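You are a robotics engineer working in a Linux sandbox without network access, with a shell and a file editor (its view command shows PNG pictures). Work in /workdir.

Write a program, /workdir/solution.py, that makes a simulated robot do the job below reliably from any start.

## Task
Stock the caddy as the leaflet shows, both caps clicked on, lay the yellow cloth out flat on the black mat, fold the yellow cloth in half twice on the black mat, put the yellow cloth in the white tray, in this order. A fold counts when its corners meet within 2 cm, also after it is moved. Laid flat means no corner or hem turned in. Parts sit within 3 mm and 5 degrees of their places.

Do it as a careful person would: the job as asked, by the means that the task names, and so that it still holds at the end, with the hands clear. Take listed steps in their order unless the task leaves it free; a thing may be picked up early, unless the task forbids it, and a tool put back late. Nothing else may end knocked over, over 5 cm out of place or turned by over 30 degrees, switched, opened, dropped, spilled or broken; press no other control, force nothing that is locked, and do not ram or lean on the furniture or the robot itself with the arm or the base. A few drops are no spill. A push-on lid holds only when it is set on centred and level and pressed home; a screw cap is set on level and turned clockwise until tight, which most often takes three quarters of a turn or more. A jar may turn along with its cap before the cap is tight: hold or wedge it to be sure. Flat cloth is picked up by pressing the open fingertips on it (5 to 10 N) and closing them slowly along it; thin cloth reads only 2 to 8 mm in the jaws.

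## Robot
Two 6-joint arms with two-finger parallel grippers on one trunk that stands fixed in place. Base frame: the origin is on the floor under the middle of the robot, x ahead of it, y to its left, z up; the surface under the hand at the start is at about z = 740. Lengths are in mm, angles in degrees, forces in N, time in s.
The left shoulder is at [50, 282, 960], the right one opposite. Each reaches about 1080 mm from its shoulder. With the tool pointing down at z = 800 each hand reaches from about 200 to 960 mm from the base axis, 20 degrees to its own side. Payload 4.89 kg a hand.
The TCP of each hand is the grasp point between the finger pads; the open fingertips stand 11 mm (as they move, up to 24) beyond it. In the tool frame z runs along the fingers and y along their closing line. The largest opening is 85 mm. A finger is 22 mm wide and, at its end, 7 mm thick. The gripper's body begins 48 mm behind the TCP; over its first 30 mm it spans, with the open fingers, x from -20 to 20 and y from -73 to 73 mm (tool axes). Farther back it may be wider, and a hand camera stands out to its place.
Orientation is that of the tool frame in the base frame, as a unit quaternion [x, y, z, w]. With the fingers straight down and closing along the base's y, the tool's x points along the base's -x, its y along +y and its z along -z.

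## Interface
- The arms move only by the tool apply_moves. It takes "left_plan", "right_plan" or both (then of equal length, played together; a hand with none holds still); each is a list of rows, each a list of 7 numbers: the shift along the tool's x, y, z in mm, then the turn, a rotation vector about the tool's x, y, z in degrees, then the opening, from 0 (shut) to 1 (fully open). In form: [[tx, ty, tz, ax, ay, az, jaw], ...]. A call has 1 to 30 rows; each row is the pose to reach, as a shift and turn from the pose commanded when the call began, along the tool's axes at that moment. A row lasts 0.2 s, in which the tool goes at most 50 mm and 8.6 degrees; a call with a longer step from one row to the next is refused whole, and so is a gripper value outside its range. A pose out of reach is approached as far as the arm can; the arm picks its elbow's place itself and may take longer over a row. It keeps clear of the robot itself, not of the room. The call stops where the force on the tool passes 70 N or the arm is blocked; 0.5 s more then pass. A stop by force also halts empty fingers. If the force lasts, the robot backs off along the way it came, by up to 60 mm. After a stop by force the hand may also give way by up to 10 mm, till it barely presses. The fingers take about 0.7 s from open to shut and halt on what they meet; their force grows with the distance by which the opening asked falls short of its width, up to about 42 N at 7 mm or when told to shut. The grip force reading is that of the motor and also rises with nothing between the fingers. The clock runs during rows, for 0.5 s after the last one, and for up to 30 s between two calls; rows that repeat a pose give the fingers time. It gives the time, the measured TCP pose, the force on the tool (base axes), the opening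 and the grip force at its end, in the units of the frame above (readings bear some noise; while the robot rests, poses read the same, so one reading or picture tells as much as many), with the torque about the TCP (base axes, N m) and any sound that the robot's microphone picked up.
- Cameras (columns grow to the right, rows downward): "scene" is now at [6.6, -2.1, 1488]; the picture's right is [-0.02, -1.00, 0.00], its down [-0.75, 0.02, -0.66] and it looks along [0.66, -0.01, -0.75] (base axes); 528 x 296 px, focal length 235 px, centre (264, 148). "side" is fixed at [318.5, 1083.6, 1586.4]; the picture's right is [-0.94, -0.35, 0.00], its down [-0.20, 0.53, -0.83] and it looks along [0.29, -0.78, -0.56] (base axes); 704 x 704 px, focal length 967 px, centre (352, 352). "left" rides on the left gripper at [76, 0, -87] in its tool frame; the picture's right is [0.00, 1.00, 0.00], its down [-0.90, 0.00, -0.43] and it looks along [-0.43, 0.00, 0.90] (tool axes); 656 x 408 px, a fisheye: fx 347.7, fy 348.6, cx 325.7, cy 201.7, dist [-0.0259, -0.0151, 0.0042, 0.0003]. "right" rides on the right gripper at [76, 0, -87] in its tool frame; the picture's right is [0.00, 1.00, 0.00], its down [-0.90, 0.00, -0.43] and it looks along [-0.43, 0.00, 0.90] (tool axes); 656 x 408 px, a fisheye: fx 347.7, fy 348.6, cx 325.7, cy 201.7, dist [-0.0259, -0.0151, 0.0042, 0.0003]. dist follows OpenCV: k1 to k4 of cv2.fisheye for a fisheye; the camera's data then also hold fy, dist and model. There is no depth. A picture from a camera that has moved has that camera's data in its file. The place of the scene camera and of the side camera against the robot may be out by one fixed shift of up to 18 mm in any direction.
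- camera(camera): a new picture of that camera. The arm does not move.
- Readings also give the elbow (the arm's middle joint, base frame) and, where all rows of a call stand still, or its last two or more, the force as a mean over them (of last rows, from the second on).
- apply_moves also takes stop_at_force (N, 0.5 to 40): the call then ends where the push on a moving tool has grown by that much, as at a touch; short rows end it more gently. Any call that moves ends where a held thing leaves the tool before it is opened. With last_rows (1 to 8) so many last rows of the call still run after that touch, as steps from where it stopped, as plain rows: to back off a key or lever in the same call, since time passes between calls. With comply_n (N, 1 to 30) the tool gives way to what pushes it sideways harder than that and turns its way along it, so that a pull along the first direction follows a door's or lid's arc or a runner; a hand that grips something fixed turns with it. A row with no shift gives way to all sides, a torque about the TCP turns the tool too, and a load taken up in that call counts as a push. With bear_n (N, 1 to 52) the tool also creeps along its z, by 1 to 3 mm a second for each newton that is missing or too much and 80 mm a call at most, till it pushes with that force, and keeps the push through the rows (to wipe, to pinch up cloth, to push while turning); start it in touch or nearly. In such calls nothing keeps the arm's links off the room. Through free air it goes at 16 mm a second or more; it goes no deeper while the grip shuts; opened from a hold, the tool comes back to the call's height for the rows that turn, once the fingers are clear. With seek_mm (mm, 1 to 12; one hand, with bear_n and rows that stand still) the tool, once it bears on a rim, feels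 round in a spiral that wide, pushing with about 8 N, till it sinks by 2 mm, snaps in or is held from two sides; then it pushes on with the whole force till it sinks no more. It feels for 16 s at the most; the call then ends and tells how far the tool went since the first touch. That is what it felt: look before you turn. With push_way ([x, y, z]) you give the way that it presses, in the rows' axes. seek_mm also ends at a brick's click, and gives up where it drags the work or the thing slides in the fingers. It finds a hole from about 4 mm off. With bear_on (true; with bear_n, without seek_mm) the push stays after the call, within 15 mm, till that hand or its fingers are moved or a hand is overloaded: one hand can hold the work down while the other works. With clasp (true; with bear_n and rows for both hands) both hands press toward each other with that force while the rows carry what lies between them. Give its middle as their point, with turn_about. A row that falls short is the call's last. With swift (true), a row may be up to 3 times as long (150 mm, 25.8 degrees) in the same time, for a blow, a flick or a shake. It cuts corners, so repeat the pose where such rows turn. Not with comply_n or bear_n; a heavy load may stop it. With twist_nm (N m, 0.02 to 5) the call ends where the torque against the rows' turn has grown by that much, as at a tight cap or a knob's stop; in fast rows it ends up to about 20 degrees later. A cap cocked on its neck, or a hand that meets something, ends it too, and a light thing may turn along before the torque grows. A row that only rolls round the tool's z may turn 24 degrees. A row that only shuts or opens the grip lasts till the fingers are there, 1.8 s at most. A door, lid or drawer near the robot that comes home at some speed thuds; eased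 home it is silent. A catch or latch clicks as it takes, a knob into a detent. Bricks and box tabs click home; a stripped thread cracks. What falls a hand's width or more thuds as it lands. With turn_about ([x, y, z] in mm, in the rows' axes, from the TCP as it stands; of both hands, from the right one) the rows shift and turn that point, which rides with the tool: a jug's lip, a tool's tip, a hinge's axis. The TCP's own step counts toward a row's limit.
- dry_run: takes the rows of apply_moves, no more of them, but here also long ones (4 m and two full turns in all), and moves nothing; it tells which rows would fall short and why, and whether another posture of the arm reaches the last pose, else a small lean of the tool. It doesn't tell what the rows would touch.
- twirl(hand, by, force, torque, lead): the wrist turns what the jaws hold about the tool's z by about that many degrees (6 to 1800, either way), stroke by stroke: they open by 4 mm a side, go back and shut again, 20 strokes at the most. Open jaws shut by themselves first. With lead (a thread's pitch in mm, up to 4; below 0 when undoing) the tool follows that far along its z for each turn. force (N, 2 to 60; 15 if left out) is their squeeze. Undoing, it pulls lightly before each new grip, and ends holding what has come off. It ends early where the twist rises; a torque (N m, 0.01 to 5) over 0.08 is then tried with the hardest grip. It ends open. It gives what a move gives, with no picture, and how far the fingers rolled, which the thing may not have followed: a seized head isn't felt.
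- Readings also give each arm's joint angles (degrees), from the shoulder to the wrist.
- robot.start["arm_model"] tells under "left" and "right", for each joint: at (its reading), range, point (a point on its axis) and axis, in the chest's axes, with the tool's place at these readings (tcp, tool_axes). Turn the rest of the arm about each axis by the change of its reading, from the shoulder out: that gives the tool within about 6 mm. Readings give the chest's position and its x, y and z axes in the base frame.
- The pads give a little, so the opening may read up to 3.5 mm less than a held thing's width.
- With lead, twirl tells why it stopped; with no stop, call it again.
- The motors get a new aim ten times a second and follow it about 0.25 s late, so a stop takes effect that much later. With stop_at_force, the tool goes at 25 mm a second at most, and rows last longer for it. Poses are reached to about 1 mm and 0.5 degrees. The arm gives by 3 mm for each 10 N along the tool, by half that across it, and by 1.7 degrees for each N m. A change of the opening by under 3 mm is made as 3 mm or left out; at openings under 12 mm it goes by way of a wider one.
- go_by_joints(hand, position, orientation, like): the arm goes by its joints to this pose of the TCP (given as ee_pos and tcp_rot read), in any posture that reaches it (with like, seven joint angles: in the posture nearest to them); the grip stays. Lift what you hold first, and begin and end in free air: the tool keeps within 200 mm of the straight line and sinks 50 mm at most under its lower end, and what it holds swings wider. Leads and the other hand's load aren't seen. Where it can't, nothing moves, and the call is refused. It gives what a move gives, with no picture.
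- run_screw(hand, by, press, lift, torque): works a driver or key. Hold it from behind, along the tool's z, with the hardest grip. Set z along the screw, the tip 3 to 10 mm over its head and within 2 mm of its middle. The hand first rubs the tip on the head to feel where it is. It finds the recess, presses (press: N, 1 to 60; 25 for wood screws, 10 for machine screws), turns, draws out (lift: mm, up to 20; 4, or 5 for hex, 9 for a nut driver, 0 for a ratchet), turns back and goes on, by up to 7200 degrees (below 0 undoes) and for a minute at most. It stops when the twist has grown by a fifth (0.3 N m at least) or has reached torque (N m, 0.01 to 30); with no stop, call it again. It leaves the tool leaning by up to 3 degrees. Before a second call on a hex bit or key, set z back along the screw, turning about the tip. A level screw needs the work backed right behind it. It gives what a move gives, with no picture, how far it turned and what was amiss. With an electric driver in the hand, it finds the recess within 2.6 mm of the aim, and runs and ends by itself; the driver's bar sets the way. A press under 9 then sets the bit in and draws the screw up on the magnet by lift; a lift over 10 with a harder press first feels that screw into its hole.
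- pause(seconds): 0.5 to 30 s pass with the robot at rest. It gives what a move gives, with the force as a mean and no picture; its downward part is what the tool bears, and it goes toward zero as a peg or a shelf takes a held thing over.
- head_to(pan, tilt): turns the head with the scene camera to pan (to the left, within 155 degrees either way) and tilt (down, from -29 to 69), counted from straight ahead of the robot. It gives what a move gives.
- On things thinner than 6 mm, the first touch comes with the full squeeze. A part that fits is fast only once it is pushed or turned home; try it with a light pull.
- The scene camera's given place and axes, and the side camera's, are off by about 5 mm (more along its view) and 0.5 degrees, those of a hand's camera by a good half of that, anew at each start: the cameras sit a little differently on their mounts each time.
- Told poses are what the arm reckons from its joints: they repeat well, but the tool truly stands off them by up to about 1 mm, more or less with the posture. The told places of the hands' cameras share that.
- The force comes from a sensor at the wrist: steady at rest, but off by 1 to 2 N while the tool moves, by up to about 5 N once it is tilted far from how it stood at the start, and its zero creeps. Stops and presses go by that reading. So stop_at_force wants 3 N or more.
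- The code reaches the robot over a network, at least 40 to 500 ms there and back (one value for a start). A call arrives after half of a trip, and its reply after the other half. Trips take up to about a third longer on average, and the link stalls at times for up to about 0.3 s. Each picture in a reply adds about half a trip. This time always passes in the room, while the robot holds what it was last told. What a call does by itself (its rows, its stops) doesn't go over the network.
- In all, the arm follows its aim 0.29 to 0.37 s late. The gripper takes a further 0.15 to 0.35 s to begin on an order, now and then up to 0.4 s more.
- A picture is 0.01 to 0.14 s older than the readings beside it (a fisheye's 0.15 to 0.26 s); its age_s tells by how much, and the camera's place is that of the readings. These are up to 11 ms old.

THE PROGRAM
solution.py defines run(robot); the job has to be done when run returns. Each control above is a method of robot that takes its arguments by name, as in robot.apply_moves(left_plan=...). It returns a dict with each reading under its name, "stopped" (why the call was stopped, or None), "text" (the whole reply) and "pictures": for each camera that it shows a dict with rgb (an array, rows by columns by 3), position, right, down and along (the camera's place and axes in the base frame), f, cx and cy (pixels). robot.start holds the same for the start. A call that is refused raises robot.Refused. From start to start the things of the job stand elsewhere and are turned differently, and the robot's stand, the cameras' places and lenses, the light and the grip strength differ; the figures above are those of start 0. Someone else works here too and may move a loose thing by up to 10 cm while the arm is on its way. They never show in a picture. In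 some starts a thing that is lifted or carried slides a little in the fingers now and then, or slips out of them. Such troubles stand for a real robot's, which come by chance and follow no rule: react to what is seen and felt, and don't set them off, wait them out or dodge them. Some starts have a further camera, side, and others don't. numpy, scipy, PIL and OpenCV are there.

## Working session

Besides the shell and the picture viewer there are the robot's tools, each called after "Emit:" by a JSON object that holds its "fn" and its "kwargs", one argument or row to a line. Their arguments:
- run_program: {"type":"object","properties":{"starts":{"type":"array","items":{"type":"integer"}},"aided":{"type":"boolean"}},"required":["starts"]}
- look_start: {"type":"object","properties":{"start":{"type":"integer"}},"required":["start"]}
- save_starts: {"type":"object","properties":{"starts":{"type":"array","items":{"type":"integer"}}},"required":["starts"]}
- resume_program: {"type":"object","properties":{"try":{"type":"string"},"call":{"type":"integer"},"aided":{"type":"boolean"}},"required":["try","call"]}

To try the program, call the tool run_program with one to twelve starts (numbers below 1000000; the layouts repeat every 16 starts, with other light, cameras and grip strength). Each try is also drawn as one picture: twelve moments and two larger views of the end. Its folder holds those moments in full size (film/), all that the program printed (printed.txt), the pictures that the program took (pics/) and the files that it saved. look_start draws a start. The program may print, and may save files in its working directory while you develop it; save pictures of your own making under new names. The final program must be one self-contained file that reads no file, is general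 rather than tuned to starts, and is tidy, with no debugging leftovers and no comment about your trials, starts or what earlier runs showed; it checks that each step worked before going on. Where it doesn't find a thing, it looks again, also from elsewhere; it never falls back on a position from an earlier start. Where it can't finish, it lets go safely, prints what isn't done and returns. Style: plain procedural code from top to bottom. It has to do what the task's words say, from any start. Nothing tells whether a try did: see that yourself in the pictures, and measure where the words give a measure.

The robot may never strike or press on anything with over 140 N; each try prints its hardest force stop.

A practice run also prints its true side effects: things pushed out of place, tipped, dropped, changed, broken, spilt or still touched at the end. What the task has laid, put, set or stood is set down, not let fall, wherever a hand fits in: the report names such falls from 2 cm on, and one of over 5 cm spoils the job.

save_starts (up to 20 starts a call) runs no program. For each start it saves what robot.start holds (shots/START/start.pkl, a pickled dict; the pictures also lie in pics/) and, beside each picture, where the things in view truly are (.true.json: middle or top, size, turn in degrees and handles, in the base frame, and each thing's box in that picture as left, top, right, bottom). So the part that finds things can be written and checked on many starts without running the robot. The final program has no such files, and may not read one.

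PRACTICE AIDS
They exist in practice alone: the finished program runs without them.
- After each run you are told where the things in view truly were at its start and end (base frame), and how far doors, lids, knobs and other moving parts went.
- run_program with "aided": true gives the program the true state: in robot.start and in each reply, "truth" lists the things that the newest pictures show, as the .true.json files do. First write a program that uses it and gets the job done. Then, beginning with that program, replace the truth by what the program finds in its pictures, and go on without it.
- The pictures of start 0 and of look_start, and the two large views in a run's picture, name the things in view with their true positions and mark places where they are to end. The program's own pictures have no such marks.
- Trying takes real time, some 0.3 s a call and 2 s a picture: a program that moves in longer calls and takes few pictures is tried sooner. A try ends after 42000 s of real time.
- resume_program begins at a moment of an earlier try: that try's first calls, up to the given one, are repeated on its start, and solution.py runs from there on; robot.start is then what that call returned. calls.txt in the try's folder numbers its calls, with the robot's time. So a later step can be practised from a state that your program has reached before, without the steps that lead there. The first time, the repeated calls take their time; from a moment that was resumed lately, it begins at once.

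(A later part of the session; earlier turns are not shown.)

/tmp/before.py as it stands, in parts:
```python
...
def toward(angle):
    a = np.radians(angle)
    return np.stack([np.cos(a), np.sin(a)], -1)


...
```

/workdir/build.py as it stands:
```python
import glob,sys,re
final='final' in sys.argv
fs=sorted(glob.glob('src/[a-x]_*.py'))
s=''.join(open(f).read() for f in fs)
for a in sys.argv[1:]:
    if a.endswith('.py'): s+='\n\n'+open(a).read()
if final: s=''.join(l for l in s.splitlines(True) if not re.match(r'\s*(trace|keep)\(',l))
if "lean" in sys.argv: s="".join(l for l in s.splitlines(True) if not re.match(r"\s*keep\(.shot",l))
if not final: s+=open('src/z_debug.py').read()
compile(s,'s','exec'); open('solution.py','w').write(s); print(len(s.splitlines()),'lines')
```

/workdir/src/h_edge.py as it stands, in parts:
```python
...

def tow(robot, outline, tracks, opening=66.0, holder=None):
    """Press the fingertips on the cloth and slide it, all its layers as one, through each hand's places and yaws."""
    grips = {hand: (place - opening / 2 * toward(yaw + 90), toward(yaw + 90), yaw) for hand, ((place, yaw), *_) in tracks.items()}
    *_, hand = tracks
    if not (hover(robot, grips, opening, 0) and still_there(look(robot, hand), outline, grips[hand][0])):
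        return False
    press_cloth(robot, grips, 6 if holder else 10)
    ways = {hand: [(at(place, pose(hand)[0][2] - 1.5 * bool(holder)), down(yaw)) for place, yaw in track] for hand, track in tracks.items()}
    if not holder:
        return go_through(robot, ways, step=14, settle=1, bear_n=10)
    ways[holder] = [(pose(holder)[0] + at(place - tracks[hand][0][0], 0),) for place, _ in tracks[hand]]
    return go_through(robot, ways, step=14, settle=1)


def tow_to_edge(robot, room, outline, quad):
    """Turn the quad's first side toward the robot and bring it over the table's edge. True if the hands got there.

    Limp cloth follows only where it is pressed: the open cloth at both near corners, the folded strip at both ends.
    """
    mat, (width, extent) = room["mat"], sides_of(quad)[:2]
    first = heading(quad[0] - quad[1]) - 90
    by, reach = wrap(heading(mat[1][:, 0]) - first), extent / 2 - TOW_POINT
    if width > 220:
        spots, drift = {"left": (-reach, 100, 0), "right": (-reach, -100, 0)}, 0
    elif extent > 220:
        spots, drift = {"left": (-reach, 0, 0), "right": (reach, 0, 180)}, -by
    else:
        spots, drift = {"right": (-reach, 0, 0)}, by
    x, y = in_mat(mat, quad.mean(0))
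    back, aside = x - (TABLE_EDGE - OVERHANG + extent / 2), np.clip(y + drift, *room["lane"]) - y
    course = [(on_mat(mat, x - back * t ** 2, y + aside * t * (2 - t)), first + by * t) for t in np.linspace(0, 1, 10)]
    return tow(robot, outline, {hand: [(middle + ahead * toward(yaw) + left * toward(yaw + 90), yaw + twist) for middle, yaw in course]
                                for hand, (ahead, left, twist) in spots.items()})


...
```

```bash
cd /workdir && for r in 154 155; do grep REL runs/${r}_start*/log.txt | tail -1; done; cat src/i_spread.py
```

```text
  # REL (14, 46) [np.int64(2), np.int64(3)] [np.int64(0), np.int64(1)] [[2, 2, 1, 4], [3, 0, 3, 1]] -> [[-7, 1, -16, -4], [3, 1, 3, 1]] lag 0.9 [10. 18.] ([3.7, 2.2, 10.0], [2.6, -3.6, 9.0])
  # REL (36, 46) [np.int64(2), np.int64(3)] [np.int64(0), np.int64(1)] [[2, 2, 1, 4], [3, 0, 3, 1]] -> [[-8, 1, -15, -4], [3, -1, 3, 1]] lag 1.3 [10. 18.] ([4.5, 1.9, 10.0], [2.7, -4.0, 10.4])


# ---------------------------------------------------------------- laying the cloth out

HANG = 320.0  # the height over the mat at which the cloth hangs clear of it
SLACK = 16.0
DIAGONAL = 368.0  # hands that can be farther apart than this hold opposite corners
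BACK_TO_BACK = (-90, 90)  # the yaws of the hands with their cameras outward


def inward_at(outline, point):
    inward = unit(outline[length(outline - point) < 70].mean(0) - point)
    return inward if depth_in(outline, point + 40 * inward) > 8 else unit(outline.mean(0) - point)


def middle_of_hem(outline, tries):
    """A point well away from the corners, on a side that leads to a square one. It is another side at each try."""
    corners = sorted(corners_of(outline), key=lambda corner: abs(corner["angle"] - 90))
    start, way = corners[(tries - 1) // 4 % len(corners)]["index"] if corners else 0, (-1) ** tries
    steps = [(corner["index"] - start) * way % len(outline) for corner in corners]
    return outline[(start + way * min([130] + [step for step in steps if step > 40]) // 2) % len(outline)]


def take_anywhere(robot, room, outline, tries):
    """Take the top layer with the right hand, clear of the corners, which a pinch would crease for good."""
    inward = np.array([inward_at(outline, point) for point in outline])
    awkward = awkwardness(room, "right", outline + 18 * inward)
    wanted = middle_of_hem(outline, tries) if tries else outline[(length(outline - outline.mean(0)) - 3 * awkward).argmax()]
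    best = (length(outline - wanted) + 10 * awkward).argmin()
    trace("anywhere", in_mat(room["mat"], outline[best]), awkward[best])
    if awkward[best] > 25:
        return False
    # A fold that stands up can be taken without pressing on what lies under it. Folds stand higher toward the middle.
    places = [{"right": grip_at(room, outline[best] + depth * inward[best], -inward[best])} for depth in (64, 82, 100, 56)]
    for grips in places[:3]:
        if not (hover(robot, grips, 48, 0) and still_there(look(robot, "right"), outline, outline[best])):
            return False
        jaws(robot, grips, 0)
        shift(robot, "right", 12 * UP, step=5)
        keep("shot", [look(robot, "right")])
        if has_cloth("right"):
            return True
        jaws(robot, grips, 48)
    return pinch(robot, outline, places[3], 0.3)


def tip_near(outline, point):
    """The outline's tip near a point, the way inward from it, and how far it strays from a plain square corner."""
    near = [corner["place"] for corner in corners_of(outline) if length(corner["place"] - point) < 30]
    point = min(near or [point], key=lambda place: length(place - point))
    around = outline[length(outline - point) < 40] - point
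    inward = unit(around.mean(0))
    return point, inward, np.abs(np.abs(around @ left_of(inward)) - around @ inward - 3).max() / np.sqrt(2)


def farthest_tip(outline, held, ahead):
    return tip_near(outline, outline[length(outline - held).argmax()])


def hindmost_tip(outline, held, ahead):
    return tip_near(outline, outline[(outline @ ahead + np.maximum(length(outline - held) - CLOTH, 0)).argmin()])


def open_hem(outline, held, ahead):
    """The straightest stretch that faces the robot, off the farthest tip: its middle, the way inward, and how far it bends."""
    around = np.array([np.roll(outline, -k, 0) for k in range(-16, 17)])
    inward = left_of(unit(around[-1] - around[0]))
    bend = np.abs(((around - outline) * inward).sum(-1)).max(0)
    apart = length(outline - held)
    limits = [50 * (0.45 - inward @ ahead), 215 - apart, apart - 335, 70 - length(outline - outline[apart.argmax()])]
    flaw = 5 * bend + np.maximum(limits, 0).sum(0)
    best = (flaw - 2 * inward @ ahead).argmin()
    return outline[best], inward[best], flaw[best]


def take_trailing(robot, room, hand, holder, find, leeway, yaw):
    """Tow a spot that trails behind the holder over the table's edge and take it there. True if the hand then holds it."""
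    mat, held, ahead = room["mat"], fingertips(holder)[:2], room["mat"][1][:2, 0]
    go(robot, hand, opening=FULL, settle=1)
    view = look_from(robot, hand, at(on_mat(mat, -120, room["lane"][0] + 30 + 30 * SIDE[hand]), 1100), 0, 15)
    outline, _ = trace_outline([view], mat[0][:2] - [300, 330], mat[0][:2] + [200, 300])
    keep("outline", ([view], outline))
    if outline is None:
        return False
    point, inward, flaw = find(outline, held, ahead)
    first, by, y = heading(inward), wrap(heading(ahead) - heading(inward)), in_mat(mat, point)[1]
    trace("tip", in_mat(mat, point), length(point - held), by, flaw)
    if flaw > leeway or abs(by) > 70 or length(point - held) < 165 or awkwardness(room, hand, point + 40 * inward) > 8:
        return False
    edge = on_mat(mat, TABLE_EDGE, np.clip(y, *room["lane"]))
    track = list(zip(np.linspace(point + 40 * inward, edge + (40 - OVERHANG) * ahead, 4), np.linspace(first, first + by, 4)))
    return (tow(robot, outline, {hand: track}, 20, holder)
            and take_by_faces(robot, mat, {hand: tips_at(at(edge, MAT), heading(ahead) + yaw, -TILT * ahead)}, True))


def lay_train(robot, room, hand, yaw, x):
    """Let the cloth hang from one hand and drag it across the mat as far as x, so that it trails out toward the robot."""
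    mat, y, side = room["mat"], room["lane"][0] + 26, SIDE[hand]
    near, far = on_mat(mat, -235, y - 85 * side), on_mat(mat, min(x, 870 - mat[0][0]), y + 85 * side)
    lean = -45 * unit(far - ARM_BASE[hand])
    lift = [(at(pose(hand)[0], 930) + at(lean, 0),), tips_at(at(on_mat(mat, 60, y + 76 * side), MAT + 390), -side * yaw, lean),
            tips_at(at(near, MAT + 390), -side * yaw)]
    drag = [tips_at(at((far + near) / 2, MAT + 140), -side * yaw), tips_at(at(far, MAT + 45), -side * 90, lean / 4)]
    return carry(robot, {hand: lift}, step=35, ease=5, settle=2) and carry(robot, {hand: drag}, ease=2)


def take_from_train(robot, room, hand, holder, find, leeway):
    """With the cloth in the holder alone, get a hold for the other hand at its far end. True if that worked."""
    for misses, (yaw, x) in enumerate(((30, 235), (120, 165), (-30, 235), (160, 130), (75, 235))):
        leave_cloth(robot, room["mat"], [hand])
        park(robot, [hand])
        if not lay_train(robot, room, holder, yaw, x):
            break
        if take_trailing(robot, room, hand, holder, find, leeway + misses, 90):
            return True
    return False


def between_hands(place, span, yaws, x, z, lean=0.0, toe=0.0):
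    """Poses of both hands, side by side ahead of a place on the mat, toed in and leaning back."""
    ahead = heading(place[1][:, 0])
    return {hand: tips_at(at(on_mat(place, x, side * span / 2), MAT + z), ahead - side * toe + yaw, -lean * toward(ahead - side * toe))
            for (hand, side), yaw in zip(SIDE.items(), yaws)}


def span_now():
    return length(fingertips("left") - fingertips("right"))


def carry_between(robot, place, span, yaws, stations, **options):
    return carry(robot, through([between_hands(place, span, yaws, *station) for station in stations]), **options)


def hang_between(robot, place, yaws):
    """Lift the cloth by both hands, a little slack, and swing it round till it hangs across a place on the mat."""
    left, right = fingertips("left"), fingertips("right")
    first, last = heading(left - right), heading(place[1][:, 1])
    ways = {hand: [] for hand in HANDS}
    for share, z in ((0, 70), (0.25, 180), (0.5, 250), (0.75, 300), (1, HANG)):
        middle = (1 - share) * (left + right)[:2] / 2 + share * place[0][:2]
        across = toward(first + share * wrap(last - first)) * (span_now() / 2 - SLACK / 2 * ramp(share, -0.1, 0.25))
        for hand, yaw in zip(HANDS, yaws):
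            yaw = (1 - share) * lean_and_yaw(hand, *pose(hand))[3] + share * (last - 90 + yaw)
            ways[hand].append(tips_at(at(middle + SIDE[hand] * across, MAT + z), yaw))
    return carry(robot, ways, step=35, ease=4)


def draw_out(robot, place, yaws):
    """Lift the cloth and part the hands till it is taut. Gives how far apart they are then, or 0 if one has lost it."""
    if not hang_between(robot, place, yaws):
        return 0
    carry_between(robot, place, DIAGONAL + 12, yaws, [(0, HANG)], step=3, stop_at_force=3)
    trace("span", span_now())
    return span_now() * all(has_cloth(hand) for hand in HANDS)


def lay_down(robot, place, span, yaws, toe):
    """Lay the cloth that hangs by two corners down toward the robot, and slip the fingers out from under them."""
    far = CLOTH / 2
    stations = [(far + 60, 310, 20, toe / 2), (far + 60, 290, 20, toe / 2), (90 - far, 45, 25, toe), (15 - far, 12, TILT, toe)]
    if carry_between(robot, place, span, yaws, stations, ease=3):
        keep("shot", [look(robot, hand) for hand in HANDS])
        jaws(robot, HANDS, 22)
        go_through(robot, {hand: [(pose(hand)[0] - at(back * unit(pose(hand)[1][:2, 2]), -up),) for back, up in ((24, 3), (30, 25))]
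                           for hand in HANDS}, step=8)


def take_next_corner(robot, room, hand, holder, yaws, x, askew, leeway):
    """Drag the cloth away from the robot by both hands; then one of them lets go and takes the corner that trails.

    Behind hands that hold the ends of a diagonal two corners trail as one, so the hand then only lets go.
    """
    mat = room["mat"]
    course = at(on_mat(mat, x, room["lane"][0] + 20), MAT), turn(askew * UP) @ mat[1]
    drag = [(-190, 310), (-190, 255), (-60, 90), (115, 60, -askew / 2)]
    span = draw_out(robot, room["middle"], yaws)
    if not (span and carry_between(robot, course, 0.93 * span, yaws, drag, ease=3)):
        return False
    leave_cloth(robot, mat, [hand])
    return span < DIAGONAL and take_trailing(robot, room, hand, holder, hindmost_tip, leeway, -90 * SIDE[hand])


def open_out(robot, room, leeway):
    """From the right hand's hold on any part of the cloth, get hold of two corners and lay it down by them.

    What trails farthest behind one hand is a corner. What then trails behind both is a neighbour of that corner.
    The first corner may be twisted, so the left hand changes over to the second one's other neighbour.
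    After a miss it goes on from the hold that is left.
    """
    for leeway in leeway + np.arange(5):
        if not has_cloth("left") and not (has_cloth("right") and take_from_train(robot, room, "left", "right", farthest_tip, leeway)):
            return
        if not has_cloth("right") and not take_from_train(robot, room, "right", "left", open_hem, leeway):
            return
        if (take_next_corner(robot, room, "right", "left", (0, 0), -45, 0, leeway)
                and take_next_corner(robot, room, "left", "right", (0, 90), -5, -25, leeway)
                and 0 < draw_out(robot, room["middle"], (-90, -90)) < CLOTH):
            lay_down(robot, room["middle"], span_now() - 4, (-90, -90), 45)
            return


def nearly_open(outline):
    return area_of(outline) > 0.8 * CLOTH ** 2 and sides_of(quad_of(outline)).min() > CLOTH - 25


def near_hem_is_open(mat, outline):
    hem = np.linspace(*quad_toward(outline, mat[1][:2, 0])[:2], 20)
    return nearly_open(outline) and min(depth_in(outline, point) for point in hem) > -10


def stroke_out(robot, room, outline, corner):
    """Sweep the fingertips close over the cloth toward a corner that stands up or is turned over."""
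    hand, other = HANDS if corner[1] > 0 else HANDS[::-1]
    outward, run_up = unit(corner - outline.mean(0)), 38 - 2 * depth_in(outline, corner)
    grip = grip_at(room, corner - run_up * outward - 7 * left_of(outward), left_of(outward), 0)
    park(robot, [other])
    if hover(robot, {hand: grip}, 14, 0) and still_there(look(robot, hand), outline, corner):
        press_cloth(robot, [hand], 5)
        shift(robot, hand, 4 * UP)
        shift(robot, hand, at((run_up - 10) * outward, 0), step=5, stop_at_force=5)


def smooth_corners(robot, room):
    """Let go of the cloth and, if it lies nearly open, stroke out the corners that fall short. Gives its outline."""
    outline = stand_back(robot, room["mat"])
    short = [corner for corner in quad_of(outline) if -40 < depth_in(outline, corner) < -6]
    if not (short and nearly_open(outline) and on_the_mat(room["mat"], outline)):
        return outline
    for corner in short:
        trace("stroke", corner)
        stroke_out(robot, room, outline, corner)
    return stand_back(robot, room["mat"])


def spread_cloth(robot, room, outline):
    """Work on the cloth till it lies flat on the mat. Gives its outline."""
    relaid = False
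    while not (lies_flat(outline, min(10.5 + 1.25 * room["tries"], 20)) and on_the_mat(room["mat"], outline)):
        relaid = not relaid and near_hem_is_open(room["mat"], outline)
        if relaid:
            trace("DO hem")
            if take_at_edge(robot, room, outline) is not None and hang_between(robot, room["middle"], BACK_TO_BACK):
                lay_down(robot, room["middle"], span_now() + SLACK, BACK_TO_BACK, 0)
        elif room["tries"] < 12:
            trace("DO open")
            if take_anywhere(robot, room, outline, room["tries"]):
                open_out(robot, room, 7 + room["tries"])
            room["tries"] += 1
        else:
            raise Stuck("the cloth could not be laid out flat")
        outline = smooth_corners(robot, room)
    return outline


def stand_back(robot, mat):
    """Let go of the cloth and see how it lies."""
    leave_cloth(robot, mat, HANDS)
    park(robot, ["left"])
    return see_cloth(robot, mat)
```

```bash
cd /workdir && python3 - <<'EOF'
p='src/h_edge.py'; s=open(p).read()
s=s.replace('def tow(robot, outline, tracks, opening=66.0, holder=None):','def tow(robot, outline, tracks, opening, holder=None):')
s=s.replace('''    Limp cloth follows only where it is pressed: the open cloth at both near corners, the folded strip at both ends.
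''','''    Limp cloth follows only where it is pressed: the open cloth at both near corners, the folded strip at both ends.
    Layers slide on each other least under fingers that are close together.
''')
s=s.replace('''    return tow(robot, outline, {hand: [(middle + ahead * toward(yaw) + left * toward(yaw + 90), yaw + twist) for middle, yaw in course]
                                for hand, (ahead, left, twist) in spots.items()})
''','''    tracks = {hand: [(middle + ahead * toward(yaw) + left * toward(yaw + 90), yaw + twist) for middle, yaw in course]
              for hand, (ahead, left, twist) in spots.items()}
    return tow(robot, outline, tracks, 66 if width > 220 else 24)
''')
open(p,'w').write(s)
EOF
diff -r src src_old11; python3 build.py lean
```

```text
diff -r src/h_edge.py src_old11/h_edge.py
37c37
< def tow(robot, outline, tracks, opening, holder=None):
---
> def tow(robot, outline, tracks, opening=66.0, holder=None):
55d54
<     Layers slide on each other least under fingers that are close together.
69,71c68,69
<     tracks = {hand: [(middle + ahead * toward(yaw) + left * toward(yaw + 90), yaw + twist) for middle, yaw in course]
<               for hand, (ahead, left, twist) in spots.items()}
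<     return tow(robot, outline, tracks, 66 if width > 220 else 24)
---
>     return tow(robot, outline, {hand: [(middle + ahead * toward(yaw) + left * toward(yaw + 90), yaw + twist) for middle, yaw in course]
>                                 for hand, (ahead, left, twist) in spots.items()})
1840 lines
```

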